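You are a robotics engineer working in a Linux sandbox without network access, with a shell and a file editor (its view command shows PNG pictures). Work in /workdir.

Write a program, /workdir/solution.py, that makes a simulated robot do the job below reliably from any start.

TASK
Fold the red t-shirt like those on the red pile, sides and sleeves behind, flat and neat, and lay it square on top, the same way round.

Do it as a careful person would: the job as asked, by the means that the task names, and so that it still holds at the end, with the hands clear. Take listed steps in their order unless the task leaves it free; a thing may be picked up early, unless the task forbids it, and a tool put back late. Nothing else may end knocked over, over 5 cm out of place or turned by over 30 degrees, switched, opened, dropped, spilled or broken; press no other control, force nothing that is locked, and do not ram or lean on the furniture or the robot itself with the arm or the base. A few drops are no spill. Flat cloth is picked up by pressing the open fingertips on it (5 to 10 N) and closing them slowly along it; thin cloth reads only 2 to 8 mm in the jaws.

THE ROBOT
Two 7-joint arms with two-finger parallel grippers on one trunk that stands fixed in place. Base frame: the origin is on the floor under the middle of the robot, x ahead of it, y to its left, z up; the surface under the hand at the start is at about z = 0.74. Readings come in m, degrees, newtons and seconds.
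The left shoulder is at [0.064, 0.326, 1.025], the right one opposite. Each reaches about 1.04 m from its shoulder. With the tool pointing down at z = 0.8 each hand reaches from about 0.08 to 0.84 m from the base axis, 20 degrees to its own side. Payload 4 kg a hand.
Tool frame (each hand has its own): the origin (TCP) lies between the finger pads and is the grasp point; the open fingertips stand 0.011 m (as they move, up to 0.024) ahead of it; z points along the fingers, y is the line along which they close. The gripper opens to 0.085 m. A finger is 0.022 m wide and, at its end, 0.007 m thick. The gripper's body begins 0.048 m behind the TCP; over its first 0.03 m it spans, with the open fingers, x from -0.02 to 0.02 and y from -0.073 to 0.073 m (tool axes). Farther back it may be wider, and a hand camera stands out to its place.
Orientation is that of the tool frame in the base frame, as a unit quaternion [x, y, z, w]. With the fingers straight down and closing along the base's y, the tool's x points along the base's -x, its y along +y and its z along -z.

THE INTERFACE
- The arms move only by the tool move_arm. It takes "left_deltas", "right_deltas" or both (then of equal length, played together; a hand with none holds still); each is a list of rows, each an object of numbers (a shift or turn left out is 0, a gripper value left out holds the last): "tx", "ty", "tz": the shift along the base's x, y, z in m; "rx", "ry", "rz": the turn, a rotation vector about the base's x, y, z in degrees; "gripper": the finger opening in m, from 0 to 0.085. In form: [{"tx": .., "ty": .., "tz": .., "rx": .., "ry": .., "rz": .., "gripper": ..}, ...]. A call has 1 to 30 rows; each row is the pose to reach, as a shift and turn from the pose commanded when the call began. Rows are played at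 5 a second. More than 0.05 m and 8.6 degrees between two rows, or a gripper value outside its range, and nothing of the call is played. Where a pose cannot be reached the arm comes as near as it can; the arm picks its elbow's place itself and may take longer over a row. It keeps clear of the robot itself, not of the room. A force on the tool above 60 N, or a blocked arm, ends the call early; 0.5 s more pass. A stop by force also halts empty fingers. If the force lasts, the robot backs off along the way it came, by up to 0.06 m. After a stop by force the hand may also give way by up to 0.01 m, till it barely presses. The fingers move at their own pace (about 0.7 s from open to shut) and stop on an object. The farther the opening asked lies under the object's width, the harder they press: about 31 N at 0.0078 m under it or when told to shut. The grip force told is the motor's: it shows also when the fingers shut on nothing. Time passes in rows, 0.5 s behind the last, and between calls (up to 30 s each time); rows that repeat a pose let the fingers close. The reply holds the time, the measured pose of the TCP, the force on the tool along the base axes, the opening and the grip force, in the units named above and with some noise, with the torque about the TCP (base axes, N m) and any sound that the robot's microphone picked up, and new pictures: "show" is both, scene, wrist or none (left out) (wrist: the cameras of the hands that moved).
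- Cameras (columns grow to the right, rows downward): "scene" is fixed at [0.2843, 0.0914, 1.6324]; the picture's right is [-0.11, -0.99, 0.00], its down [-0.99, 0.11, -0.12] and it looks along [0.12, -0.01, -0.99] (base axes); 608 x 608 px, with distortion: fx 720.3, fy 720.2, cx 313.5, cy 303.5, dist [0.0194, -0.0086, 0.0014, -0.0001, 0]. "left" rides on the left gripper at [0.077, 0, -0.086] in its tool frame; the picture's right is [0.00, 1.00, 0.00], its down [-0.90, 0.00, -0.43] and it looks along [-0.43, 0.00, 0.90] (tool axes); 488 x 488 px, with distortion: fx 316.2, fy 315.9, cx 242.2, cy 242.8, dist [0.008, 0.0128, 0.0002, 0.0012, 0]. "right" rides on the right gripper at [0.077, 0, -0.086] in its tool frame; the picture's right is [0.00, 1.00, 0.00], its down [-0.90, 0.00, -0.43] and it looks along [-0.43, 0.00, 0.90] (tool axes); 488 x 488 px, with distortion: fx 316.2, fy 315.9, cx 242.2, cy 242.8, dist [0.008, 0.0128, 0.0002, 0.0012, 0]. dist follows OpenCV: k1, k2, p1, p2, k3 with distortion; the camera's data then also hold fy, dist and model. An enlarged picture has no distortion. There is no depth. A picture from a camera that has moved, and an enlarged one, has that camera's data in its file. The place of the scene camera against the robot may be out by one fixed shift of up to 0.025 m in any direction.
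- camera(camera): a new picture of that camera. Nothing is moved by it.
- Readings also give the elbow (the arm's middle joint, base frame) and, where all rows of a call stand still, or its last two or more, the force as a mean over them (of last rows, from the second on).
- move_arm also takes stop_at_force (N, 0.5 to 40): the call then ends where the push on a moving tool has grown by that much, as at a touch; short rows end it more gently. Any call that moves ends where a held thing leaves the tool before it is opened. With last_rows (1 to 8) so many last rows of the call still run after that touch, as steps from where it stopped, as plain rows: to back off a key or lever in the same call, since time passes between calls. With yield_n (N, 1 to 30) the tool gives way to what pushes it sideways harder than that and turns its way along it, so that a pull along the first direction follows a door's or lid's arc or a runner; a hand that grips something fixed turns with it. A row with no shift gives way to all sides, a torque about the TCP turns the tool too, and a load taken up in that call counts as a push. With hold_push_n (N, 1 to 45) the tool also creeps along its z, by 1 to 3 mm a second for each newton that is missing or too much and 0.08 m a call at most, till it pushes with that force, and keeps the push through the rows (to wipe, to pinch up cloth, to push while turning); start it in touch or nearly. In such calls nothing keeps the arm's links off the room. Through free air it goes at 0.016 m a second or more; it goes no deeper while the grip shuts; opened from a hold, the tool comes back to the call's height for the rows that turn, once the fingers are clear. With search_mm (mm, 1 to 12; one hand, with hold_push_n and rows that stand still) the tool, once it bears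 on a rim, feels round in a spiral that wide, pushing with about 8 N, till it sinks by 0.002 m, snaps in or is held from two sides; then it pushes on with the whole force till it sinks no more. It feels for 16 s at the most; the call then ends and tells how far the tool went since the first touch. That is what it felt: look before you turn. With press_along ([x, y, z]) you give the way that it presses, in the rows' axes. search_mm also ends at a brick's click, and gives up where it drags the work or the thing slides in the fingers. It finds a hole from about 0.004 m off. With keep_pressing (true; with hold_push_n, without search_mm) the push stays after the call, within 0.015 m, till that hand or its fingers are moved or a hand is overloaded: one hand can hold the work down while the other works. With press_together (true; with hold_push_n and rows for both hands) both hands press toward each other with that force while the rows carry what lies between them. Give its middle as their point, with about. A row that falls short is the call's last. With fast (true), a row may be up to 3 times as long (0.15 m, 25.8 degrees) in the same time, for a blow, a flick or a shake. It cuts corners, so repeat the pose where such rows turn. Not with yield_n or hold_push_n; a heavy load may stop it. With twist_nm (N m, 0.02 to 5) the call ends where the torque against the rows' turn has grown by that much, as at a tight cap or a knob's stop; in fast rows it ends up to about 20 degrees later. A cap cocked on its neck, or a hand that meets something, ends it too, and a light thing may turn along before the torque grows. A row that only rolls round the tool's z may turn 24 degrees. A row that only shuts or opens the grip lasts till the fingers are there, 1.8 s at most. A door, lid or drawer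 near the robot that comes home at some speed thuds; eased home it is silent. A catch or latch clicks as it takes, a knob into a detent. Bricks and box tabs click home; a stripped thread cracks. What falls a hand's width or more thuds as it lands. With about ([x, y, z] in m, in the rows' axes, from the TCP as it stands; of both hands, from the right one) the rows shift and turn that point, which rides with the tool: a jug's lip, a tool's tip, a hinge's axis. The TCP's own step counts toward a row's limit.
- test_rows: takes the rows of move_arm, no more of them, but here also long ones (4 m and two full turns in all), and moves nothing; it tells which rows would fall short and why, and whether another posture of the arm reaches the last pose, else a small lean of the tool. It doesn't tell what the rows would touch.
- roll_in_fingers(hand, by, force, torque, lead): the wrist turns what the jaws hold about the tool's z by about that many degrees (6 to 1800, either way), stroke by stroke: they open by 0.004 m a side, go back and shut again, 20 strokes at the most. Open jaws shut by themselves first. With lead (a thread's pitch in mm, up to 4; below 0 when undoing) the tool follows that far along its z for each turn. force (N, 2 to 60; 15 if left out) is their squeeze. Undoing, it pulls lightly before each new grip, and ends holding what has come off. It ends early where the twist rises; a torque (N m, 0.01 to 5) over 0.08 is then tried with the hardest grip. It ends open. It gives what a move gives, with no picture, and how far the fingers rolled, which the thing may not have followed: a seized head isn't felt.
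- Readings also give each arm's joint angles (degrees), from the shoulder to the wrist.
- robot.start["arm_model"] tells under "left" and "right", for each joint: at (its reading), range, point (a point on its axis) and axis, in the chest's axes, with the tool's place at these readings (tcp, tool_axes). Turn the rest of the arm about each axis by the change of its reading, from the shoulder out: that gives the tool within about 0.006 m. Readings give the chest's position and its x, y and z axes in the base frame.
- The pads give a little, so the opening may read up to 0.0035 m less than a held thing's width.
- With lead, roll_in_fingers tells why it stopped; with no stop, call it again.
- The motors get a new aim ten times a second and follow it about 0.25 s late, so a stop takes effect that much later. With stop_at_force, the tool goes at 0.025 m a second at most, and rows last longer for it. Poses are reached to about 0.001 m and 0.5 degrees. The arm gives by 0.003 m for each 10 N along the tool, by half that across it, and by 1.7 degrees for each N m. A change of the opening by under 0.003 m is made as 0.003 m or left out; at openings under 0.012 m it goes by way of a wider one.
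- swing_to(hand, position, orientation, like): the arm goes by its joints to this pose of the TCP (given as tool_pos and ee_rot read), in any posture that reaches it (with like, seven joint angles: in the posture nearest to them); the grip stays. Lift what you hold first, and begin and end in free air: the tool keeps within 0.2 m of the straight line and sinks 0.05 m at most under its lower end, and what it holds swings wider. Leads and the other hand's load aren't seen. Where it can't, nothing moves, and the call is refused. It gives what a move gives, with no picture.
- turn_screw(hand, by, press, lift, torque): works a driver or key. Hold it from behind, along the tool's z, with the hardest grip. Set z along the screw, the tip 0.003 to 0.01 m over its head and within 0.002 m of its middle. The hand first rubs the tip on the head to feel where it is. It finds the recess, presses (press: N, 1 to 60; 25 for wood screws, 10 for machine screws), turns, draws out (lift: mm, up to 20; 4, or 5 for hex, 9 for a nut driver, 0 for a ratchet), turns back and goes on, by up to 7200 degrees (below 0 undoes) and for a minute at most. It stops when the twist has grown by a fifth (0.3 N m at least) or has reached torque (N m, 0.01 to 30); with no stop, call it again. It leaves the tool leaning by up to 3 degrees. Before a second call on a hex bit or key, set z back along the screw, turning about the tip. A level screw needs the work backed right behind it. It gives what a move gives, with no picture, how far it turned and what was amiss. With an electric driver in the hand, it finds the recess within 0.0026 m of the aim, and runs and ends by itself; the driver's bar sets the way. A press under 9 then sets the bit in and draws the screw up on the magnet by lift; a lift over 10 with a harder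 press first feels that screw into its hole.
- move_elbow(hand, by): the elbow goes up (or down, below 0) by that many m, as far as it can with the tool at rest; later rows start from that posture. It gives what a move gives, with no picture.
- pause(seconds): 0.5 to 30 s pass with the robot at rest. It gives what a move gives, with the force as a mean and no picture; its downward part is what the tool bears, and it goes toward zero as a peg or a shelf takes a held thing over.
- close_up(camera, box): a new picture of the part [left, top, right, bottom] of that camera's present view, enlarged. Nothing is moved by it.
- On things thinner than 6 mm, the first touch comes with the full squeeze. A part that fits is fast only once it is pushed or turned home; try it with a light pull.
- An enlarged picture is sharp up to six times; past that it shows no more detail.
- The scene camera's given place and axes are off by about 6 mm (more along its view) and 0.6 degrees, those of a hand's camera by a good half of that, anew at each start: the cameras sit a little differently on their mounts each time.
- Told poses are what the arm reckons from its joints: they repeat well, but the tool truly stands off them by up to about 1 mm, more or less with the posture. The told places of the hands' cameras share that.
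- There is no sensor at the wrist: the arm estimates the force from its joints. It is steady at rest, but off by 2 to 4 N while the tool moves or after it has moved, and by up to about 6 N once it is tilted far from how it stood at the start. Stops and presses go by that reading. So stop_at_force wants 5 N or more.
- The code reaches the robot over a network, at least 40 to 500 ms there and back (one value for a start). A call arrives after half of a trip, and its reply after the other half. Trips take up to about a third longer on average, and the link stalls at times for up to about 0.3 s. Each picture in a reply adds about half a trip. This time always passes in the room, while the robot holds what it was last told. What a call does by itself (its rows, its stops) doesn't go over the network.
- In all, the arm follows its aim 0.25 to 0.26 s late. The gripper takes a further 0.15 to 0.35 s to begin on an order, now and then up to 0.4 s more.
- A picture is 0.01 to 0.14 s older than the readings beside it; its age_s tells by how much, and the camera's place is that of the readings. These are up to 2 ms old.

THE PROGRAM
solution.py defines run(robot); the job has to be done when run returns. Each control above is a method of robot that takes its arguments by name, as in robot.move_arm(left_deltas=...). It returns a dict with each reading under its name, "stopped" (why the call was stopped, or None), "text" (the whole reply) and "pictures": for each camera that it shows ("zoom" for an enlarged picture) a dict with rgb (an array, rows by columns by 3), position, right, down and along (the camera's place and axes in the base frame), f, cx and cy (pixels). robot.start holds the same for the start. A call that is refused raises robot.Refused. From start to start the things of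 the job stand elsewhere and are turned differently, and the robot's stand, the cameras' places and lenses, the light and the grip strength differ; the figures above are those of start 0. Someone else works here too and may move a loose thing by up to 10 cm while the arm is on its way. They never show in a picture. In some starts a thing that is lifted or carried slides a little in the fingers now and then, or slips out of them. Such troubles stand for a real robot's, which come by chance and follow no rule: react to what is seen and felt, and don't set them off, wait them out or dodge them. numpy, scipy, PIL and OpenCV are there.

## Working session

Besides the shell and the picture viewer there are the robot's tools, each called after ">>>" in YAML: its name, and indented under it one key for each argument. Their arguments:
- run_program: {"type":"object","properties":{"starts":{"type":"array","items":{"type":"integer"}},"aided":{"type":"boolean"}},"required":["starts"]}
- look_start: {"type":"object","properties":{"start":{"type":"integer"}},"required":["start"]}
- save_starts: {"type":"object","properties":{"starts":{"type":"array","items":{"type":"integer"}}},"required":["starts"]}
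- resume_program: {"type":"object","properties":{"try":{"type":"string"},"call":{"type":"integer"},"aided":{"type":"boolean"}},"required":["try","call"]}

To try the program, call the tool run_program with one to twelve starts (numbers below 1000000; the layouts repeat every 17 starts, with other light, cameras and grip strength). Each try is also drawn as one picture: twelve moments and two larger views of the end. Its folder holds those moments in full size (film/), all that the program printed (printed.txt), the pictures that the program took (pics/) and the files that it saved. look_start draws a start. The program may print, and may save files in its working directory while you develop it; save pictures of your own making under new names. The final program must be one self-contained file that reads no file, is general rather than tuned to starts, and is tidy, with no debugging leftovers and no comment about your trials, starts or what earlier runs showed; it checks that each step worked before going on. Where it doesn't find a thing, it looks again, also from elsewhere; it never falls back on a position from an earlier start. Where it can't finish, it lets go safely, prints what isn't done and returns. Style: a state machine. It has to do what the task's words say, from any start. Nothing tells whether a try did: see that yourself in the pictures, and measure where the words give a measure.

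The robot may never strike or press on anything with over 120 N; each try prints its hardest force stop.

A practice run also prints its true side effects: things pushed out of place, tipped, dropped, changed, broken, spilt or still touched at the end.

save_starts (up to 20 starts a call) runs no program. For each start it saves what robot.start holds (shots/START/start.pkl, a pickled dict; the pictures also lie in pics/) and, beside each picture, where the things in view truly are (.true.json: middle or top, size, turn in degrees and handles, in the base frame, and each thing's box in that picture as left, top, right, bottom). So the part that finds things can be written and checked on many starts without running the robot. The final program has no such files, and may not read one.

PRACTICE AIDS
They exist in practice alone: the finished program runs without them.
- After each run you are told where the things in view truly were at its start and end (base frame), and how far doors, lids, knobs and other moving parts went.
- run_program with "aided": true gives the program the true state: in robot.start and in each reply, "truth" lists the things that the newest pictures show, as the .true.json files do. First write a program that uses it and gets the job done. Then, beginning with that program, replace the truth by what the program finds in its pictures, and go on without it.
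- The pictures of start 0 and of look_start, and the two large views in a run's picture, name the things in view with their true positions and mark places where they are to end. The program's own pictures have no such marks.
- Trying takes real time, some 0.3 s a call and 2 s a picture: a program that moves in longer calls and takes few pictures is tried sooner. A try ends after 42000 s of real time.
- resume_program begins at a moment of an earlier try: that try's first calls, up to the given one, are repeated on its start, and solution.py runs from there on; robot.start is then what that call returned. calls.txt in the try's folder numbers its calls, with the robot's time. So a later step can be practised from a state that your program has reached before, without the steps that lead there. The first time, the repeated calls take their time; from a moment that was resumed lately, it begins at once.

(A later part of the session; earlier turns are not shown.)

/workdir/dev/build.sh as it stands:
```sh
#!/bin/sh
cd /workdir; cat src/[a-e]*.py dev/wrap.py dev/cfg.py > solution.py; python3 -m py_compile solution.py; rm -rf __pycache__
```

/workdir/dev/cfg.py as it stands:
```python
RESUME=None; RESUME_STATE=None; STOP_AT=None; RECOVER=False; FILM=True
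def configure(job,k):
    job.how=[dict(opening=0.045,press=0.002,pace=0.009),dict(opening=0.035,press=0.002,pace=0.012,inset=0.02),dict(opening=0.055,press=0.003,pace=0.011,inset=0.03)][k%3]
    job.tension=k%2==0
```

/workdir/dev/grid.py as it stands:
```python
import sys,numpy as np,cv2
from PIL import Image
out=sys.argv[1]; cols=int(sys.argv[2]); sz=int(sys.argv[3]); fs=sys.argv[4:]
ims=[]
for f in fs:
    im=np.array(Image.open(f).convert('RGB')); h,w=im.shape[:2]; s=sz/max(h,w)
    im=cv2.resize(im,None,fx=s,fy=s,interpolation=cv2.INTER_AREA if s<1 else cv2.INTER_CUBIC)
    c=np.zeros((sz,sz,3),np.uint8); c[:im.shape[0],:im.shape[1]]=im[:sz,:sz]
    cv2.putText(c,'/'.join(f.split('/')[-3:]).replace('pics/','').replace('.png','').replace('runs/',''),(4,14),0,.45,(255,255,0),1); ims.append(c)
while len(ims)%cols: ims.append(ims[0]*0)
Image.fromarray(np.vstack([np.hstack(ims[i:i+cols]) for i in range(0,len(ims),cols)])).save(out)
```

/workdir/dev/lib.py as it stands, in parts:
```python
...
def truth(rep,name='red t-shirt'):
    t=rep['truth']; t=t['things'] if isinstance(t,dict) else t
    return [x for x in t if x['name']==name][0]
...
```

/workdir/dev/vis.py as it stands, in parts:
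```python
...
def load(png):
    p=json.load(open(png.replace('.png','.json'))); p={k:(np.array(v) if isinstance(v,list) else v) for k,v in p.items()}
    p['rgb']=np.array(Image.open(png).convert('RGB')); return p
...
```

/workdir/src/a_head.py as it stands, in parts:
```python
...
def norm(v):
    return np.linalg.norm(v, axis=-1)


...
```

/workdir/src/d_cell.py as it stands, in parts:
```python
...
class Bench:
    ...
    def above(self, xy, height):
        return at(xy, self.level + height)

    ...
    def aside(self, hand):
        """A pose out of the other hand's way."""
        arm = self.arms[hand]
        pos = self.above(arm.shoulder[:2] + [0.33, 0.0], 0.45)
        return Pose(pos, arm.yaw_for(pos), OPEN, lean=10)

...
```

View /workdir/dev/g.png

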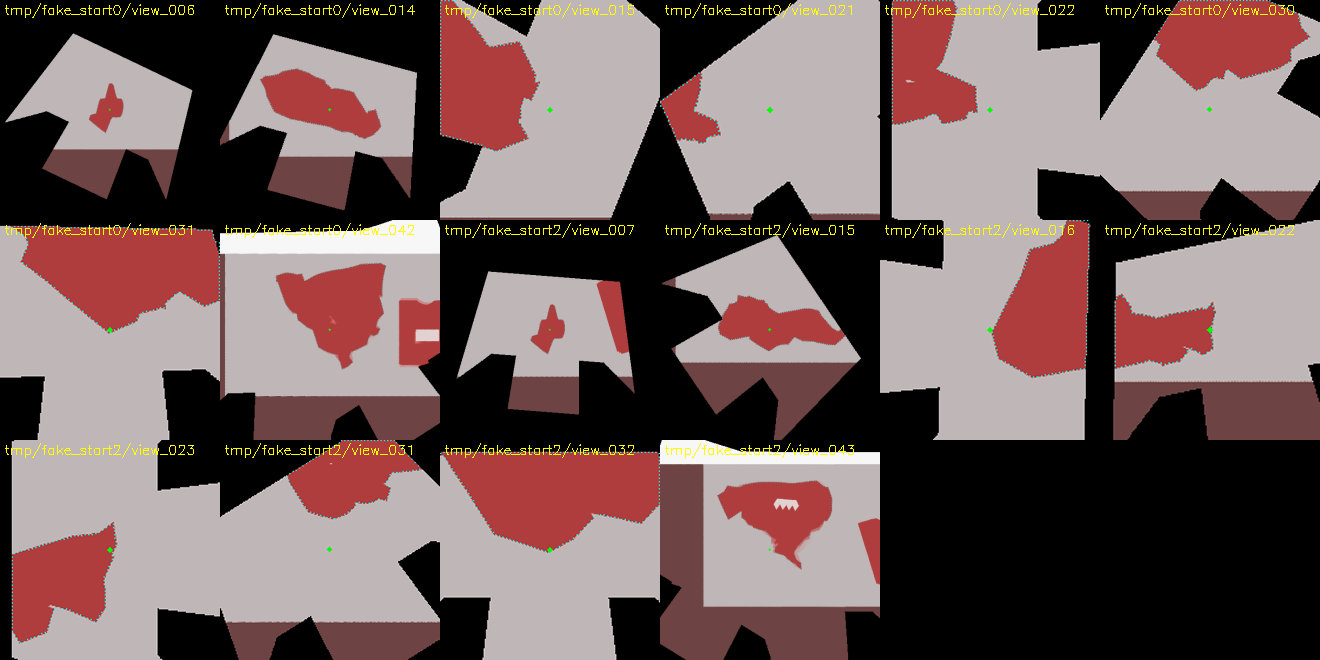

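```bash
cd /workdir; python3 - <<'E'
s=open('src/d_cell.py').read()
s=s.replace('''        pos = self.above(arm.shoulder[:2] + [0.33, 0.0], 0.45)''','''        pos = self.above(arm.shoulder[:2] + ([0.33, 0.0] if hand == "left" else [0.3, -0.32]), 0.45)''')
open('src/d_cell.py','w').write(s)
E
dev/build.sh; export OMP_NUM_THREADS=1; python3 dev/fake.py 2 4 | cut -c1-150 | uniq | head -30 & python3 dev/fake.py 13 7 | cut -c1-150 | uniq | head -30; wait
```

```text
13 done 90
7 done 93
2 done 93
4 done 92
```

>>> run_program:
  starts: [0,1,2,3,4,5,7,9,10,11,13,14]
  aided: true

```text
start 0: the program ran to its end; ended at 106 s after 39 calls; force stops 0; side effects: st tee is still touched; picture: runs/006_start0/film.png
truly, at the start (base frame, m): red t-shirt middle [0.426, 0.16, 0.781], its own corners (two of the hem, then the upper outer ends) [[0.292, 0.21, 0.742], [0.427, 0.179, 0.741], [0.337, 0.086, 0.743], [0.36, 0.242, 0.741]], the middle of its top edge [0.567, 0.145, 0.749], 13% lying open
truly, at the end (base frame, m): red t-shirt middle [0.761, 0.135, 0.751], its own corners (two of the hem, then the upper outer ends) [[0.776, 0.358, 0.742], [0.906, 0.359, 0.781], [0.919, -0.164, 0.764], [0.442, 0.147, 0.741]], the middle of its top edge [0.638, -0.116, 0.742], 60% lying open; folded red t-shirt middle [0.555, -0.382, 0.769], turned -91.0 degrees; folded red t-shirt middle [0.561, -0.392, 0.749], turned -93.0 degrees
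setback in lay_flat the left hand fell short

start 1: the program ran to its end; ended at 130 s after 41 calls; force stops 0; side effects: none; picture: runs/006_start1/film.png
truly, at the start (base frame, m): red t-shirt middle [0.609, 0.198, 0.781], its own corners (two of the hem, then the upper outer ends) [[0.485, 0.27, 0.742], [0.613, 0.217, 0.741], [0.508, 0.141, 0.743], [0.558, 0.29, 0.741]], the middle of its top edge [0.744, 0.159, 0.749], 13% lying open; folded red t-shirt middle [0.704, -0.206, 0.769], turned -108.0 degrees
truly, at the end (base frame, m): red t-shirt middle [0.772, -0.093, 0.766], its own corners (two of the hem, then the upper outer ends) [[0.734, 0.156, 0.758], [0.864, 0.118, 0.755], [0.948, -0.374, 0.746], [0.492, -0.092, 0.741]], the middle of its top edge [0.659, -0.327, 0.781], 58% lying open

start 2: the program ran to its end; ended at 108 s after 31 calls; force stops 0; side effects: st tee is still touched; picture: runs/006_start2/film.png
truly, at the start (base frame, m): red t-shirt middle [0.509, -0.376, 0.781], its own corners (two of the hem, then the upper outer ends) [[0.381, -0.311, 0.742], [0.512, -0.357, 0.741], [0.412, -0.439, 0.743], [0.452, -0.287, 0.741]], the middle of its top edge [0.646, -0.407, 0.749], 13% lying open; folded red t-shirt middle [0.589, -0.77, 0.769], turned -73.0 degrees; folded red t-shirt middle [0.593, -0.776, 0.749], turned -75.0 degrees
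truly, at the end (base frame, m): red t-shirt middle [0.797, 0.025, 0.782], its own corners (two of the hem, then the upper outer ends) [[0.784, 0.221, 0.895], [0.734, 0.221, 0.742], [0.763, -0.212, 0.741], [0.767, 0.013, 0.741]], the middle of its top edge [0.829, -0.195, 0.772], 20% lying open
setback in take_sleeve no cloth in view

start 3: the program ran to its end; ended at 123 s after 41 calls; force stops 0; side effects: none; picture: runs/006_start3/film.png
truly, at the start (base frame, m): red t-shirt middle [0.41, 0.039, 0.781], its own corners (two of the hem, then the upper outer ends) [[0.268, 0.024, 0.742], [0.403, 0.056, 0.741], [0.363, -0.066, 0.743], [0.315, 0.083, 0.741]], the middle of its top edge [0.543, 0.087, 0.749], 13% lying open; folded red t-shirt middle [0.536, -0.39, 0.769], turned -96.0 degrees; folded red t-shirt middle [0.54, -0.403, 0.749], turned -99.0 degrees
truly, at the end (base frame, m): red t-shirt middle [0.802, 0.065, 0.753], its own corners (two of the hem, then the upper outer ends) [[0.861, 0.159, 0.768], [0.923, 0.165, 0.771], [0.92, -0.237, 0.762], [0.561, 0.194, 0.741]], the middle of its top edge [0.634, -0.117, 0.742], 53% lying open

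start 4: the program ran to its end; ended at 117 s after 43 calls; force stops 0; side effects: none; picture: runs/006_start4/film.png
truly, at the start (base frame, m): red t-shirt middle [0.413, -0.352, 0.781], its own corners (two of the hem, then the upper outer ends) [[0.275, -0.313, 0.742], [0.412, -0.333, 0.741], [0.33, -0.433, 0.743], [0.34, -0.276, 0.741]], the middle of its top edge [0.554, -0.356, 0.749], 13% lying open; folded red t-shirt middle [0.491, -0.733, 0.769], turned -97.0 degrees; folded red t-shirt middle [0.494, -0.744, 0.749], turned -100.0 degrees
truly, at the end (base frame, m): red t-shirt middle [0.736, -0.094, 0.747], its own corners (two of the hem, then the upper outer ends) [[0.681, 0.22, 0.742], [0.815, 0.108, 0.746], [0.941, -0.369, 0.757], [0.414, -0.09, 0.741]], the middle of its top edge [0.656, -0.337, 0.742], 73% lying open

start 5: the program ran to its end; ended at 119 s after 38 calls; force stops 0; side effects: st tee is still touched; picture: runs/006_start5/film.png
truly, at the start (base frame, m): red t-shirt middle [0.486, 0.143, 0.781], its own corners (two of the hem, then the upper outer ends) [[0.352, 0.193, 0.742], [0.487, 0.162, 0.741], [0.397, 0.07, 0.743], [0.421, 0.225, 0.741]], the middle of its top edge [0.626, 0.127, 0.749], 13% lying open; folded red t-shirt middle [0.488, -0.279, 0.769], turned -97.0 degrees; folded red t-shirt middle [0.491, -0.291, 0.749], turned -100.0 degrees
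truly, at the end (base frame, m): red t-shirt middle [0.733, -0.138, 0.757], its own corners (two of the hem, then the upper outer ends) [[0.588, 0.197, 0.742], [0.784, 0.122, 0.751], [0.928, -0.436, 0.754], [0.414, -0.165, 0.782]], the middle of its top edge [0.65, -0.388, 0.781], 67% lying open
setback in lay_flat the left hand fell short

start 7: the program ran to its end; ended at 70 s after 22 calls; force stops 0; side effects: st tee is still touched; picture: runs/006_start7/film.png
truly, at the start (base frame, m): red t-shirt middle [0.56, 0.465, 0.781], its own corners (two of the hem, then the upper outer ends) [[0.44, 0.544, 0.742], [0.565, 0.483, 0.741], [0.456, 0.414, 0.743], [0.514, 0.56, 0.741]], the middle of its top edge [0.693, 0.419, 0.749], 13% lying open; folded red t-shirt middle [0.525, -0.012, 0.769], turned -68.0 degrees; folded red t-shirt middle [0.529, -0.024, 0.749], turned -71.0 degrees
truly, at the end (base frame, m): red t-shirt middle [0.342, 0.572, 0.873], its own corners (two of the hem, then the upper outer ends) [[0.285, 0.565, 0.926], [0.367, 0.563, 1.122], [0.411, 0.588, 0.741], [0.371, 0.382, 0.741]], the middle of its top edge [0.392, 0.505, 0.748], 13% lying open; folded red t-shirt middle [0.525, -0.012, 0.769], turned -68.0 degrees; folded red t-shirt middle [0.529, -0.024, 0.749], turned -71.0 degrees
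setback in take_opposite no cloth in view

start 9: the program ran to its end; ended at 113 s after 36 calls; force stops 0; side effects: st tee is still touched; picture: runs/006_start9/film.png
truly, at the start (base frame, m): red t-shirt middle [0.499, -0.104, 0.781], its own corners (two of the hem, then the upper outer ends) [[0.355, -0.098, 0.742], [0.493, -0.086, 0.741], [0.436, -0.201, 0.743], [0.411, -0.046, 0.741]], the middle of its top edge [0.637, -0.076, 0.749], 13% lying open
truly, at the end (base frame, m): red t-shirt middle [0.285, 0.008, 1.144], its own corners (two of the hem, then the upper outer ends) [[0.282, 0.262, 1.414], [0.267, -0.192, 1.484], [0.327, -0.192, 0.953], [0.297, 0.221, 0.91]], the middle of its top edge [0.259, -0.052, 0.84], 11% lying open
setback in lay_flat stopped in row 16 (right hand): the arm was blocked; the commanded pose is now the measured one

start 10: the program ran to its end; ended at 86 s after 27 calls; force stops 0; side effects: st tee is still touched; picture: runs/006_start10/film.png
truly, at the start (base frame, m): red t-shirt middle [0.592, -0.201, 0.781], its own corners (two of the hem, then the upper outer ends) [[0.475, -0.118, 0.742], [0.598, -0.183, 0.741], [0.487, -0.249, 0.743], [0.55, -0.104, 0.741]], the middle of its top edge [0.724, -0.252, 0.749], 13% lying open
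truly, at the end (base frame, m): red t-shirt middle [0.441, 0.48, 1.003], its own corners (two of the hem, then the upper outer ends) [[0.358, 0.513, 1.143], [0.477, 0.465, 1.289], [0.343, 0.624, 0.868], [0.516, 0.526, 0.72]], the middle of its top edge [0.456, 0.515, 0.734], 11% lying open
setback in take_sleeve the cloth slipped out of the right hand

start 11: the program ran to its end; ended at 64 s after 21 calls; force stops 0; side effects: st tee is still touched; picture: runs/006_start11/film.png
truly, at the start (base frame, m): red t-shirt middle [0.451, 0.17, 0.781], its own corners (two of the hem, then the upper outer ends) [[0.335, 0.254, 0.742], [0.457, 0.188, 0.741], [0.346, 0.123, 0.743], [0.409, 0.267, 0.741]], the middle of its top edge [0.583, 0.119, 0.749], 13% lying open; folded red t-shirt middle [0.488, -0.253, 0.769], turned -106.0 degrees; folded red t-shirt middle [0.488, -0.254, 0.749], turned -108.0 degrees
truly, at the end (base frame, m): red t-shirt middle [0.5, 0.462, 0.897], its own corners (two of the hem, then the upper outer ends) [[0.482, 0.483, 1.21], [0.428, 0.488, 0.954], [0.595, 0.312, 0.753], [0.528, 0.4, 0.78]], the middle of its top edge [0.52, 0.409, 0.742], 11% lying open; folded red t-shirt middle [0.488, -0.253, 0.769], turned -106.0 degrees; folded red t-shirt middle [0.488, -0.254, 0.749], turned -108.0 degrees
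setback in take_opposite no cloth in view

start 13: the program ran to its end; ended at 120 s after 37 calls; force stops 0; side effects: st tee is still touched; picture: runs/006_start13/film.png
truly, at the start (base frame, m): red t-shirt middle [0.424, -0.223, 0.781], its own corners (two of the hem, then the upper outer ends) [[0.28, -0.219, 0.742], [0.418, -0.205, 0.741], [0.362, -0.321, 0.743], [0.335, -0.166, 0.741]], the middle of its top edge [0.561, -0.193, 0.749], 13% lying open; folded red t-shirt middle [0.497, -0.558, 0.769], turned -96.0 degrees; folded red t-shirt middle [0.501, -0.572, 0.749], turned -98.0 degrees
truly, at the end (base frame, m): red t-shirt middle [0.28, -0.035, 1.236], its own corners (two of the hem, then the upper outer ends) [[0.303, 0.29, 1.424], [0.287, 0.241, 1.009], [0.25, -0.088, 0.89], [0.253, -0.279, 1.463]], the middle of its top edge [0.252, -0.204, 1.175], 10% lying open
setback in lay_flat stopped in row 1 (right hand): the arm was blocked; the commanded pose is now the measured one

start 14: the program ran to its end; ended at 86 s after 27 calls; force stops 0; side effects: st tee is still touched; picture: runs/006_start14/film.png
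truly, at the start (base frame, m): red t-shirt middle [0.59, -0.126, 0.781], its own corners (two of the hem, then the upper outer ends) [[0.447, -0.117, 0.742], [0.586, -0.108, 0.741], [0.526, -0.222, 0.743], [0.504, -0.066, 0.741]], the middle of its top edge [0.729, -0.101, 0.749], 13% lying open
truly, at the end (base frame, m): red t-shirt middle [0.409, 0.075, 1.287], its own corners (two of the hem, then the upper outer ends) [[0.42, 0.328, 1.148], [0.396, 0.486, 1.278], [0.377, 0.011, 1.096], [0.44, -0.173, 1.121]], the middle of its top edge [0.422, -0.236, 1.332], 13% lying open
setback in take_sleeve the left hand fell short
```

```bash
cd /workdir; cut -c1-230 runs/006_start4/log.txt
```

```text
== survey
1 7.4s/19 swin0 l[0.4001,0.36,1.3003] w85.2 F[0.1,-1.9,0.9] g0 J[-7,-6,-1,68,0,98,6] 
2 15.8s/43 swin0 r[0.4003,-0.3603,1.2998] w85.2 F[-2.1,-1.4,0.5] g0 J[4,-6,8,68,1,98,4] 
3 16.6s/48 move1 l[0.3797,0.3601,1.3005] w85.2 F[-0.3,-1.5,-0.2] g0 J[-7,-4,-1,64,0,106,6] r[0.3804,-0.3598,1.3007] w85.2 F[-1.9,-2.0,-0.4] g0 J[4,-4,8,64,1,106,5] 
      T neck[0.554,-0.356,0.749] own[[0.275,-0.313,0.742],[0.412,-0.333,0.741],[0.33,-0.433,0.743],[0.34,-0.276,0.741]] top0.881 open0.13
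4 18.5s/55 move3 l[0.6187,0.3598,1.3016] w85.2 F[0.3,-0.8,0.4] g0 J[-4,13,-2,55,0,78,3] r[0.6191,-0.3598,1.3017] w85.2 F[-0.7,-2.2,0.2] g0 J[2,12,8,55,-3,78,5] 
      T neck[0.554,-0.356,0.749] own[[0.275,-0.313,0.742],[0.412,-0.333,0.741],[0.33,-0.433,0.743],[0.34,-0.276,0.741]] top0.881 open0.13
5 20.4s/62 move4 r[0.45,-0.7122,1.2614] w85.2 F[0.0,-0.1,-0.7] g0 J[-36,28,24,32,-15,107,6] 
      T neck[0.554,-0.356,0.749] own[[0.275,-0.313,0.742],[0.412,-0.333,0.741],[0.33,-0.433,0.743],[0.34,-0.276,0.741]] top0.881 open0.13
6 22.5s/70 move3 l[0.3903,0.3299,1.1898] w85.2 F[0.2,-1.4,0.0] g0 J[-4,-4,-3,85,0,89,1] r[0.484,-0.7304,1.191] w85.2 F[-1.9,-2.0,-0.2] g0 J[-37,35,23,32,-16,105,6] 
      T neck[0.554,-0.356,0.749] own[[0.275,-0.313,0.742],[0.412,-0.333,0.741],[0.33,-0.433,0.743],[0.34,-0.276,0.741]] top0.881 open0.13
table [0.206 0.301] 0.0 0.772 pile [ 0.484 -0.729] -97.6 0.272 0.341
== draw_out
7 25.2s/80 move4 l[0.3903,0.3295,1.19] w85.2 F[0.1,-0.8,0.2] g0 J[-4,-4,-3,85,0,89,1] r[0.4009,-0.3391,1.1396] w85.2 F[-2.3,-0.9,-1.2] g0 J[1,-4,2,94,0,80,0] 
      T neck[0.554,-0.356,0.749] own[[0.275,-0.313,0.742],[0.412,-0.333,0.741],[0.33,-0.433,0.743],[0.34,-0.276,0.741]] top0.881 open0.13
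8 27.2s/86 move3 r[0.5195,-0.3855,0.9297] w60.5 F[-1.9,-1.6,0.1] g0 J[-4,27,5,94,-2,59,-11] 
   pinch right [ 0.52  -0.385] [69.5] {'opening': 0.06, 'clear': 0.03, 'pace': 0.015}
9 28.4s/124 move3 r[0.5197,-0.3854,0.79] w60.5 F[-3.3,-1.4,-0.8] g0 J[-4,40,4,102,-4,38,-10] 
10 30.3s/284 move9F r[0.5198,-0.3859,0.7688] w60.5 F[-3.1,-0.9,2.8] g0 J[-5,42,3,103,-4,35,-10] stopped in row 7 (right hand): the force on the tool changed by as muc
11 33.0s/497 move5 r[0.5202,-0.385,0.7733] w8.1 F[-1.5,0.2,3.2] g16 J[-5,42,4,102,-4,36,-10] 
12 36.8s/834 move12 r[0.3966,-0.388,1.4975] w7.5 F[-1.2,0.0,-1.7] g15 J[-4,-4,4,34,2,106,-1] 
      T neck[0.429,-0.428,1.387] own[[0.369,-0.381,0.956],[0.388,-0.439,0.998],[0.426,-0.404,1.241],[0.412,-0.306,1.162]] top1.52 open0.08
13 40.5s/1097 move15 r[0.3951,0.1619,0.7971] w7.5 F[-2.8,-0.3,2.0] g14 J[46,55,-20,70,20,59,-13] 
      T neck[0.403,0.123,0.751] own[[0.315,-0.154,0.742],[0.388,-0.162,0.742],[0.371,0.066,0.741],[0.313,0.07,0.741]] top0.85 open0.17
14 42.4s/1192 move7 r[0.3962,0.1614,0.9477] w60.1 F[-1.1,-1.3,0.9] g0 J[45,46,-24,59,17,79,-10] 
      T neck[0.405,0.125,0.751] own[[0.315,-0.154,0.742],[0.388,-0.162,0.742],[0.371,0.066,0.741],[0.313,0.07,0.741]] top0.852 open0.18
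== take_corner
15 46.0s/1224 move8 l[0.3961,-0.1886,1.1599] w85.2 F[-0.1,-0.8,0.6] g0 J[51,43,-27,26,21,104,-6] r[0.3603,-0.6495,1.1882] w85.2 F[-1.7,-0.2,0.3] g0 J[-27,11,26,70,-6,91,5] 
      T neck[0.405,0.125,0.751] own[[0.315,-0.154,0.742],[0.388,-0.162,0.742],[0.371,0.066,0.741],[0.313,0.07,0.741]] top0.852 open0.18
16 47.6s/1230 move4 l[0.3489,-0.2036,0.8818] w85.2 F[-0.7,-1.1,1.3] g0 J[47,53,-34,62,28,73,20] 
      T neck[0.405,0.125,0.751] own[[0.315,-0.154,0.742],[0.388,-0.162,0.742],[0.371,0.066,0.741],[0.313,0.07,0.741]] top0.852 open0.18
   pinch left [ 0.349 -0.182] [179.4] {'opening': 0.035, 'press': 0.002, 'pace': 0.012}
17 49.5s/1288 move3 l[0.3488,-0.1819,0.7752] w35.2 F[-0.4,-1.1,1.3] g0 J[46,57,-29,73,29,57,11] 
18 51.0s/1356 move5F l[0.3491,-0.1831,0.7677] w35.2 F[-0.7,-1.8,4.0] g1 J[46,58,-29,73,29,56,11] stopped in row 4 (left hand): the force on the tool changed by as much
19 53.3s/1496 move4 l[0.3484,-0.1834,0.7685] w7.5 F[-0.8,-0.6,6.1] g12 J[47,58,-29,73,29,56,11] 
== take_opposite
20 57.3s/1756 move16 l[0.3657,-0.2079,1.6897] w6.4 F[-0.6,-1.7,-0.4] g10 J[48,16,-29,25,22,47,-6] 
      T neck[0.344,-0.145,1.049] own[[0.457,-0.27,1.434],[0.44,-0.229,1.643],[0.426,-0.255,1.119],[0.397,-0.292,1.034]] top1.718 open0.07
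21 60.6s/1903 move11 l[0.3655,0.2524,1.2387] w4.4 F[0.1,-1.4,-0.2] g21 J[5,0,-9,71,0,106,1] 
      T neck[0.336,0.151,0.741] own[[0.44,0.255,0.925],[0.403,0.299,1.132],[0.326,0.099,0.754],[0.29,0.022,0.748]] top1.236 open0.13
22 63.0s/2024 move5 r[0.3672,-0.2088,1.0382] w85.2 F[-1.6,-3.2,0.8] g0 J[9,-1,-12,110,0,63,1] 
      T neck[0.336,0.151,0.741] own[[0.441,0.25,0.926],[0.406,0.298,1.132],[0.326,0.099,0.754],[0.29,0.022,0.748]] top1.237 open0.13
23 64.8s/2085 move5 r[0.3021,0.0152,0.8789] w85.2 F[-2.3,-0.2,-0.8] g0 J[35,30,-28,104,19,50,18] 
      T neck[0.336,0.151,0.741] own[[0.44,0.248,0.926],[0.405,0.299,1.133],[0.326,0.099,0.754],[0.29,0.022,0.748]] top1.237 open0.13
   pinch right [0.308 0.028] [185.9] {'opening': 0.035, 'press': 0.002, 'pace': 0.012}
24 67.2s/2168 move3 r[0.3084,0.0282,0.7737] w35.2 F[-3.0,-2.0,-2.1] g0 J[40,42,-23,107,27,36,16] 
      T neck[0.336,0.151,0.741] own[[0.439,0.248,0.926],[0.405,0.298,1.133],[0.326,0.099,0.754],[0.289,0.021,0.746]] top1.237 open0.13
25 68.5s/2221 move5F r[0.309,0.0282,0.7669] w35.2 F[-4.5,-0.9,1.7] g0 J[40,43,-22,107,28,35,16] stopped in row 3 (right hand): the force on the tool changed by as muc
      T neck[0.336,0.151,0.741] own[[0.439,0.248,0.926],[0.405,0.298,1.133],[0.326,0.099,0.755],[0.289,0.02,0.742]] top1.237 open0.13
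26 71.3s/2374 move4 r[0.309,0.0288,0.7675] w3.6 F[-2.0,-1.1,2.9] g21 J[40,43,-22,108,28,34,16] 
      T neck[0.336,0.151,0.741] own[[0.439,0.248,0.926],[0.405,0.298,1.133],[0.326,0.1,0.754],[0.302,0.023,0.741]] top1.237 open0.12
== take_sleeve
27 72.4s/2466 move2 r[0.3087,0.028,0.8456] w3.6 F[-2.7,-1.1,-1.6] g21 J[36,35,-28,104,22,46,20] 
      T neck[0.336,0.151,0.741] own[[0.439,0.249,0.925],[0.406,0.298,1.132],[0.332,0.093,0.755],[0.301,0.021,0.817]] top1.237 open0.12
28 75.6s/2616 move13 l[0.3283,0.2758,1.3798] w5.2 F[0.0,-16.8,-0.1] g20 J[3,-14,-3,60,-4,105,3] r[0.3294,-0.4716,1.38] w4.0 F[-1.9,15.0,-2.9] g20 J[-15,-9,9,56,3,106,-2] 
      T neck[0.356,-0.314,1.04] own[[0.393,0.025,1.21],[0.343,0.308,1.255],[0.321,0.0,0.898],[0.343,-0.469,1.355]] top1.392 open0.12
29 79.1s/2848 move14 l[0.749,0.2476,0.9891] w4.4 F[1.5,-7.8,-1.3] g21 J[6,56,-2,27,1,91,0] r[0.7505,-0.4437,0.822] w3.6 F[-2.9,4.4,0.0] g20 J[-8,68,6,32,-6,80,2] 
      T neck[0.647,-0.302,0.746] own[[0.799,0.063,0.742],[0.784,0.309,0.866],[0.466,0.009,0.742],[0.751,-0.435,0.794]] top0.988 open0.39
30 81.1s/2984 move7 r[0.7491,-0.4488,0.9684] w44.9 F[-3.8,-1.3,-0.2] g0 J[-9,58,6,26,-5,90,1] 
      T neck[0.693,-0.224,0.751] own[[0.812,0.171,0.745],[0.833,0.28,0.869],[0.437,0.027,0.742],[0.851,-0.108,0.752]] top0.988 open0.43
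31 83.9s/3080 move5 r[0.4305,-0.0295,1.0892] w84.8 F[-2.9,-0.8,-0.8] g0 J[31,17,-11,80,4,75,-3] 
      T neck[0.693,-0.224,0.751] own[[0.812,0.171,0.745],[0.833,0.276,0.868],[0.437,0.027,0.742],[0.851,-0.108,0.752]] top0.988 open0.43
32 86.0s/3148 move3 r[0.4266,0.0342,0.881] w84.8 F[-3.3,-1.6,0.2] g0 J[50,37,9,86,-6,58,-40] 
      T neck[0.693,-0.224,0.751] own[[0.812,0.171,0.745],[0.833,0.276,0.868],[0.437,0.027,0.742],[0.851,-0.108,0.752]] top0.988 open0.43
   pinch right [0.444 0.042] [74.5] {'opening': 0.035, 'press': 0.002, 'pace': 0.012}
33 87.7s/3203 move3 r[0.444,0.0422,0.7748] w35.2 F[-2.0,-1.9,1.4] g0 J[51,48,11,87,-11,46,-50] 
      T neck[0.693,-0.224,0.751] own[[0.812,0.171,0.745],[0.833,0.277,0.868],[0.437,0.03,0.741],[0.851,-0.108,0.752]] top0.988 open0.43
34 89.1s/3262 move5F r[0.4448,0.0424,0.7662] w35.2 F[-0.5,-3.2,1.3] g0 J[50,49,11,87,-12,45,-50] stopped in row 4 (right hand): the force on the tool changed by as muc
      T neck[0.693,-0.224,0.751] own[[0.812,0.171,0.745],[0.833,0.277,0.868],[0.441,0.031,0.741],[0.851,-0.108,0.752]] top0.988 open0.43
35 96.3s/3600 move4 r[0.4444,0.042,0.7667] w4.0 F[-3.0,-1.7,3.4] g8 J[50,49,11,88,-12,44,-50] 
      T neck[0.692,-0.224,0.751] own[[0.812,0.171,0.745],[0.833,0.276,0.868],[0.442,0.042,0.74],[0.851,-0.108,0.752]] top0.988 open0.43
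== lay_flat
36 97.3s/3634 move2 r[0.4439,0.0414,0.8446] w4.0 F[-1.8,-2.3,-1.8] g7 J[51,42,12,85,-10,54,-51] 
      T neck[0.688,-0.221,0.742] own[[0.812,0.171,0.745],[0.832,0.277,0.868],[0.442,0.041,0.818],[0.851,-0.108,0.752]] top0.988 open0.42
37 101.2s/3787 move14 l[0.269,0.232,1.4189] w4.0 F[0.9,-4.0,1.2] g21 J[9,-20,-2,58,-10,106,8] r[0.2691,-0.3485,1.5294] w3.6 F[-0.6,1.8,-2.9] g21 J[34,-20,-6,41,36,112,-18] 
      T neck[0.307,-0.368,1.156] own[[0.349,0.195,1.123],[0.287,0.175,1.303],[0.29,-0.35,1.512],[0.348,-0.146,0.86]] top1.532 open0.11
38 104.1s/3900 move26F r[0.2704,-0.394,1.5285] w4.0 F[-0.7,3.9,-2.3] g21 J[31,-18,-5,40,41,114,-18] stopped in row 12 (right hand): the force on the tool changed by as mu
      T neck[0.306,-0.371,1.16] own[[0.356,0.198,1.139],[0.303,0.147,1.32],[0.29,-0.4,1.511],[0.333,-0.125,0.888]] top1.531 open0.1
39 104.9s/3924 move1 l[0.2681,0.2457,1.4182] w3.6 F[0.2,-5.5,1.5] g21 J[8,-22,-1,59,-9,106,8] r[0.2694,-0.3663,1.5308] w4.0 F[-0.8,1.5,-1.7] g20 J[32,-19,-7,40,39,112,-19] 
      T neck[0.307,-0.352,1.16] own[[0.358,0.23,1.139],[0.303,0.17,1.318],[0.29,-0.37,1.514],[0.334,-0.107,0.883]] top1.533 open0.1
40 110.4s/4123 move24 l[0.8388,0.2441,0.7765] w3.6 F[-0.5,-4.6,2.5] g21 J[6,74,-2,27,1,65,0] r[0.9299,-0.3636,0.7784] w3.6 F[-0.6,1.9,0.1] g21 J[6,78,39,28,-45,50,12] 
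      T neck[0.663,-0.328,0.742] own[[0.656,0.234,0.742],[0.792,0.186,0.747],[0.942,-0.365,0.754],[0.414,-0.09,0.741]] top0.791 open0.71
41 113.0s/4187 move6 l[0.8389,0.2476,0.8626] w45.2 F[0.4,-1.4,0.8] g0 J[5,67,-1,28,1,70,0] r[0.9292,-0.3665,0.864] w45.2 F[-1.1,-1.1,-0.7] g0 J[6,72,39,29,-43,54,11] 
      T neck[0.656,-0.337,0.742] own[[0.681,0.22,0.742],[0.815,0.108,0.746],[0.941,-0.369,0.757],[0.414,-0.09,0.741]] top0.79 open0.73
== inspect
42 114.8s/4193 move5 l[0.652,0.1887,1.2565] w85.2 F[0.8,-1.1,-0.8] g0 J[12,31,-3,29,2,97,0] r[0.6504,-0.289,1.2571] w85.2 F[-2.6,-1.5,-2.4] g0 J[20,31,47,34,-30,100,10] 
      T neck[0.656,-0.337,0.742] own[[0.681,0.22,0.742],[0.815,0.108,0.746],[0.941,-0.369,0.757],[0.414,-0.09,0.741]] top0.79 open0.73
43 117.1s/4202 move2 l[0.4185,0.1601,1.259] w85.2 F[0.7,-0.9,0.1] g0 J[18,7,-9,60,1,102,-1] r[0.4191,-0.2806,1.2609] w85.2 F[-2.0,-2.2,-1.2] g0 J[49,1,43,67,-1,102,2] 
      T neck[0.656,-0.337,0.742] own[[0.681,0.22,0.742],[0.815,0.108,0.746],[0.941,-0.369,0.757],[0.414,-0.09,0.741]] top0.79 open0.73
```

```bash
cd /workdir; python3 dev/grid.py dev/g.png 3 440 runs/006_start{1,3,4}/view_04*.png $(for s in 0 5 2; do ls runs/006_start$s/film/* | tail -1; done); ls runs/006_start4 runs/006_start4/film
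```

```text
runs/006_start4:
calls.txt
film
film.png
log.txt
look_007.pkl
look_015.pkl
look_016.pkl
look_022.pkl
look_023.pkl
look_031.pkl
look_032.pkl
look_043.pkl
pics
printed.txt
solution.py
state_000_survey.pkl
state_006_draw_out.pkl
state_014_take_corner.pkl
state_019_take_opposite.pkl
state_026_take_sleeve.pkl
state_035_lay_flat.pkl
state_041_inspect.pkl
truth.pkl
view_007.png
view_015.png
view_016.png
view_022.png
view_023.png
view_031.png
view_032.png
view_043.png

runs/006_start4/film:
00_0s.png
01_23s.png
02_37s.png
03_48s.png
04_57s.png
05_68s.png
06_72s.png
07_81s.png
08_89s.png
09_101s.png
10_105s.png
11_117s.png
```

View /workdir/dev/g.png

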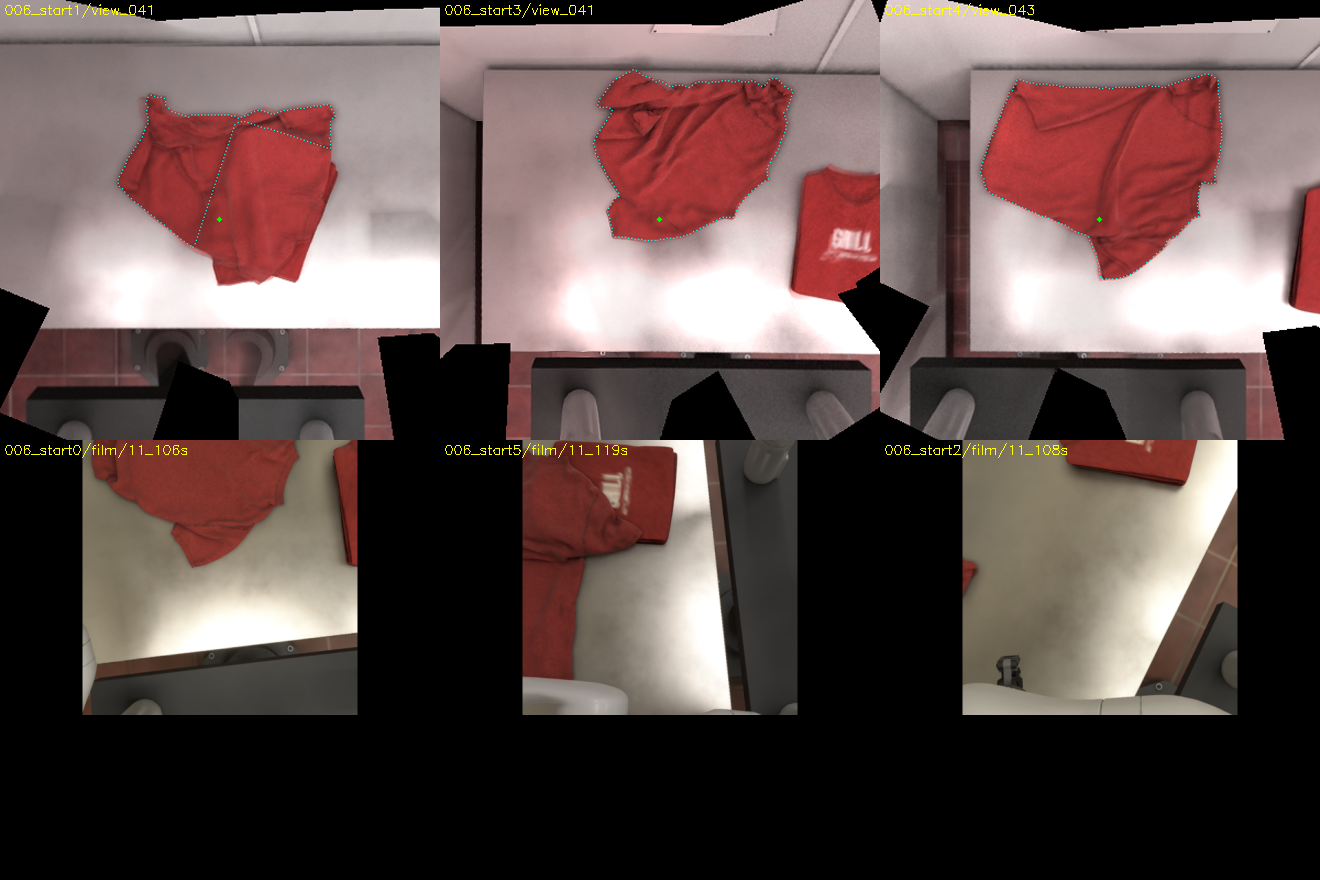

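```bash
cd /workdir; python3 - <<'E'
import pickle,glob,numpy as np
P=[]
for f in glob.glob('runs/006_*/truth.pkl'):
    for n,t in pickle.load(open(f,'rb')):
        for x in t:
            if x['name']=='red t-shirt': P.append(x['own_corners']+[x['neck']])
P=np.array(P); N='H0 H1 S0 S1 N'.split()
for i in range(5):
    for j in range(i):
        d=np.sort(np.linalg.norm(P[:,i]-P[:,j],axis=1))[::-1]; print(N[j],N[i],d[:8].round(3))
E
for s in 0 1 2 3 5 7 9 10 11 13 14; do echo "== $s"; grep -B1 -A2 "== take_opp" runs/006_start$s/log.txt | grep -v == | cut -c1-150;  done
python3 dev/grid.py dev/g.png 6 220 $(for s in 0 1 2 3 4 5 7 9 10 11 13 14; do ls runs/006_start$s/view_* | sed -n 2,3p; done)
```

```text
H0 H1 [0.46  0.432 0.425 0.419 0.417 0.411 0.401 0.4  ]
H0 S0 [0.774 0.766 0.76  0.741 0.727 0.721 0.718 0.711]
H1 S0 [0.588 0.584 0.58  0.575 0.575 0.573 0.571 0.567]
H0 S1 [0.573 0.573 0.566 0.558 0.558 0.55  0.547 0.53 ]
H1 S1 [0.783 0.748 0.707 0.692 0.692 0.685 0.684 0.68 ]
S0 S1 [0.686 0.685 0.685 0.682 0.679 0.679 0.677 0.676]
H0 N [0.717 0.695 0.695 0.692 0.663 0.654 0.651 0.62 ]
H1 N [0.725 0.722 0.691 0.66  0.658 0.638 0.608 0.591]
S0 N [0.372 0.372 0.371 0.37  0.37  0.37  0.37  0.368]
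S1 N [0.372 0.371 0.371 0.368 0.368 0.367 0.365 0.364]
== 0
18 54.9s/1891 move6 l[0.5345,0.3034,0.768] w8.9 F[1.6,1.6,3.7] g4 J[3,43,0,100,0,37,-45] 
19 59.0s/2138 move17 l[0.4448,-0.0485,1.6891] w5.3 F[2.5,0.2,-0.9] g24 J[34,9,-19,24,10,60,-3] 
      T neck[0.493,-0.115,1.1] own[[0.443,-0.093,1.494],[0.42,-0.073,1.651],[0.512,-0.164,1.204],[0.407,-0.128,1.072]] top1.724 open0.07
== 1
18 58.8s/1825 move4 l[0.4909,0.3283,0.7676] w4.3 F[-1.0,-0.7,2.9] g24 J[8,40,12,110,-14,32,-68] 
19 63.5s/2088 move18 l[0.4774,0.042,1.6894] w4.0 F[0.1,1.2,-0.2] g24 J[30,5,-6,26,2,63,0] 
      T neck[0.595,0.02,1.069] own[[0.438,0.035,1.404],[0.454,0.036,1.643],[0.574,-0.035,1.154],[0.546,-0.074,1.037]] top1.715 open0.08
== 2
19 70.2s/2334 move6 l[0.3249,-0.254,0.7685] w6.4 F[-0.8,0.1,5.1] g19 J[56,63,-24,59,24,62,-8] 
20 75.3s/2651 move16 l[0.3749,-0.2613,1.6881] w6.0 F[-2.2,-0.2,-3.2] g18 J[52,21,-26,26,23,36,-8] 
      T neck[0.404,-0.37,1.122] own[[0.402,-0.283,1.639],[0.371,-0.255,1.44],[0.403,-0.305,1.058],[0.483,-0.299,1.229]] top1.723 open0.08
== 3
18 55.6s/2055 move6 l[0.5343,0.2648,0.7682] w8.9 F[0.1,-1.4,5.9] g8 J[8,44,0,100,0,37,-58] 
19 59.8s/2244 move17 l[0.4434,-0.0512,1.6895] w5.3 F[1.0,4.9,-1.0] g35 J[34,8,-19,26,10,58,-3] 
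      T neck[0.527,-0.127,1.107] own[[0.45,-0.079,1.472],[0.423,-0.098,1.627],[0.52,-0.21,1.196],[0.483,-0.15,1.087]] top1.717 open0.07
== 5
18 59.3s/2049 move6 l[0.3671,0.2555,0.7674] w7.3 F[-1.8,2.3,7.5] g15 J[3,34,-14,131,26,18,63] 
19 63.7s/2261 move17 l[0.4496,-0.0132,1.6895] w6.7 F[-1.2,3.3,-1.6] g14 J[25,7,-26,25,11,62,-3] 
      T neck[0.418,-0.052,1.062] own[[0.501,0.003,1.394],[0.511,-0.02,1.596],[0.439,-0.115,1.131],[0.476,-0.011,1.031]] top1.711 open0.07
== 7
19 60.1s/1921 move4 l[0.4052,0.5632,0.7679] w4.0 F[1.7,-1.3,4.9] g27 J[-32,39,3,112,-4,29,-30] 
20 64.2s/2126 move17 l[0.333,0.1436,1.6896] w4.0 F[0.6,-0.4,-1.2] g27 J[0,-9,-6,25,-28,85,7] 
      T neck[0.433,0.082,1.06] own[[0.307,0.152,1.419],[0.312,0.089,1.625],[0.474,0.069,1.151],[0.349,0.033,1.033]] top1.71 open0.07
== 9
18 62.9s/2250 move6 l[0.4791,0.146,0.7667] w8.8 F[0.0,-0.7,6.4] g5 J[11,44,-19,103,22,36,15] 
19 67.4s/2554 move16 l[0.4521,-0.0525,1.6895] w5.1 F[-0.8,0.5,-1.9] g28 J[33,9,-19,26,9,57,-2] 
      T neck[0.462,-0.066,1.005] own[[0.463,-0.064,1.7],[0.477,-0.024,1.277],[0.491,-0.048,0.927],[0.469,-0.101,1.143]] top1.71 open0.07
== 10
18 57.7s/1973 move4 l[0.4579,-0.0511,0.7672] w7.6 F[1.2,0.5,6.2] g16 J[27,55,-31,83,33,52,49] 
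19 61.7s/2180 move16 l[0.4768,-0.0615,1.6895] w6.8 F[2.4,-0.6,-3.9] g14 J[31,12,-25,25,15,54,-4] 
      T neck[0.457,-0.069,1.06] own[[0.546,-0.038,1.417],[0.55,-0.099,1.613],[0.424,-0.03,1.126],[0.579,-0.107,1.051]] top1.715 open0.09
== 11
18 53.4s/1776 move6 l[0.5652,0.2901,0.7689] w10.1 F[2.4,2.7,8.2] g29 J[10,46,9,93,-10,42,-64] 
19 57.5s/2047 move17 l[0.4594,0.0166,1.689] w8.1 F[-2.0,1.3,0.8] g23 J[32,6,-10,25,5,64,-2] 
      T neck[0.543,-0.007,1.123] own[[0.485,-0.004,1.704],[0.468,0.048,1.469],[0.518,-0.121,1.098],[0.489,-0.051,1.218]] top1.723 open0.07
== 13
18 61.9s/2107 move4 l[0.4647,0.0381,0.7678] w6.0 F[0.2,1.9,4.4] g14 J[35,45,-2,95,2,39,-5] 
19 66.8s/2343 move16 l[0.4467,-0.1042,1.689] w4.8 F[-0.4,1.8,-3.5] g30 J[44,11,-8,28,5,51,-2] 
      T neck[0.436,-0.132,1.016] own[[0.46,-0.118,1.71],[0.518,-0.131,1.282],[0.422,-0.173,0.947],[0.371,-0.15,1.152]] top1.713 open0.07
== 14
18 62.4s/2367 move6 l[0.4508,0.0952,0.7671] w8.8 F[0.0,-1.1,8.3] g5 J[15,45,-24,104,28,37,42] 
19 66.6s/2650 move16 l[0.4501,-0.0464,1.6903] w5.9 F[-1.4,-4.8,-0.1] g38 J[31,9,-22,25,11,59,-2] 
      T neck[0.438,-0.105,1.056] own[[0.537,-0.075,1.421],[0.512,-0.095,1.62],[0.363,-0.039,1.13],[0.455,-0.02,1.032]] top1.723 open0.07
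```

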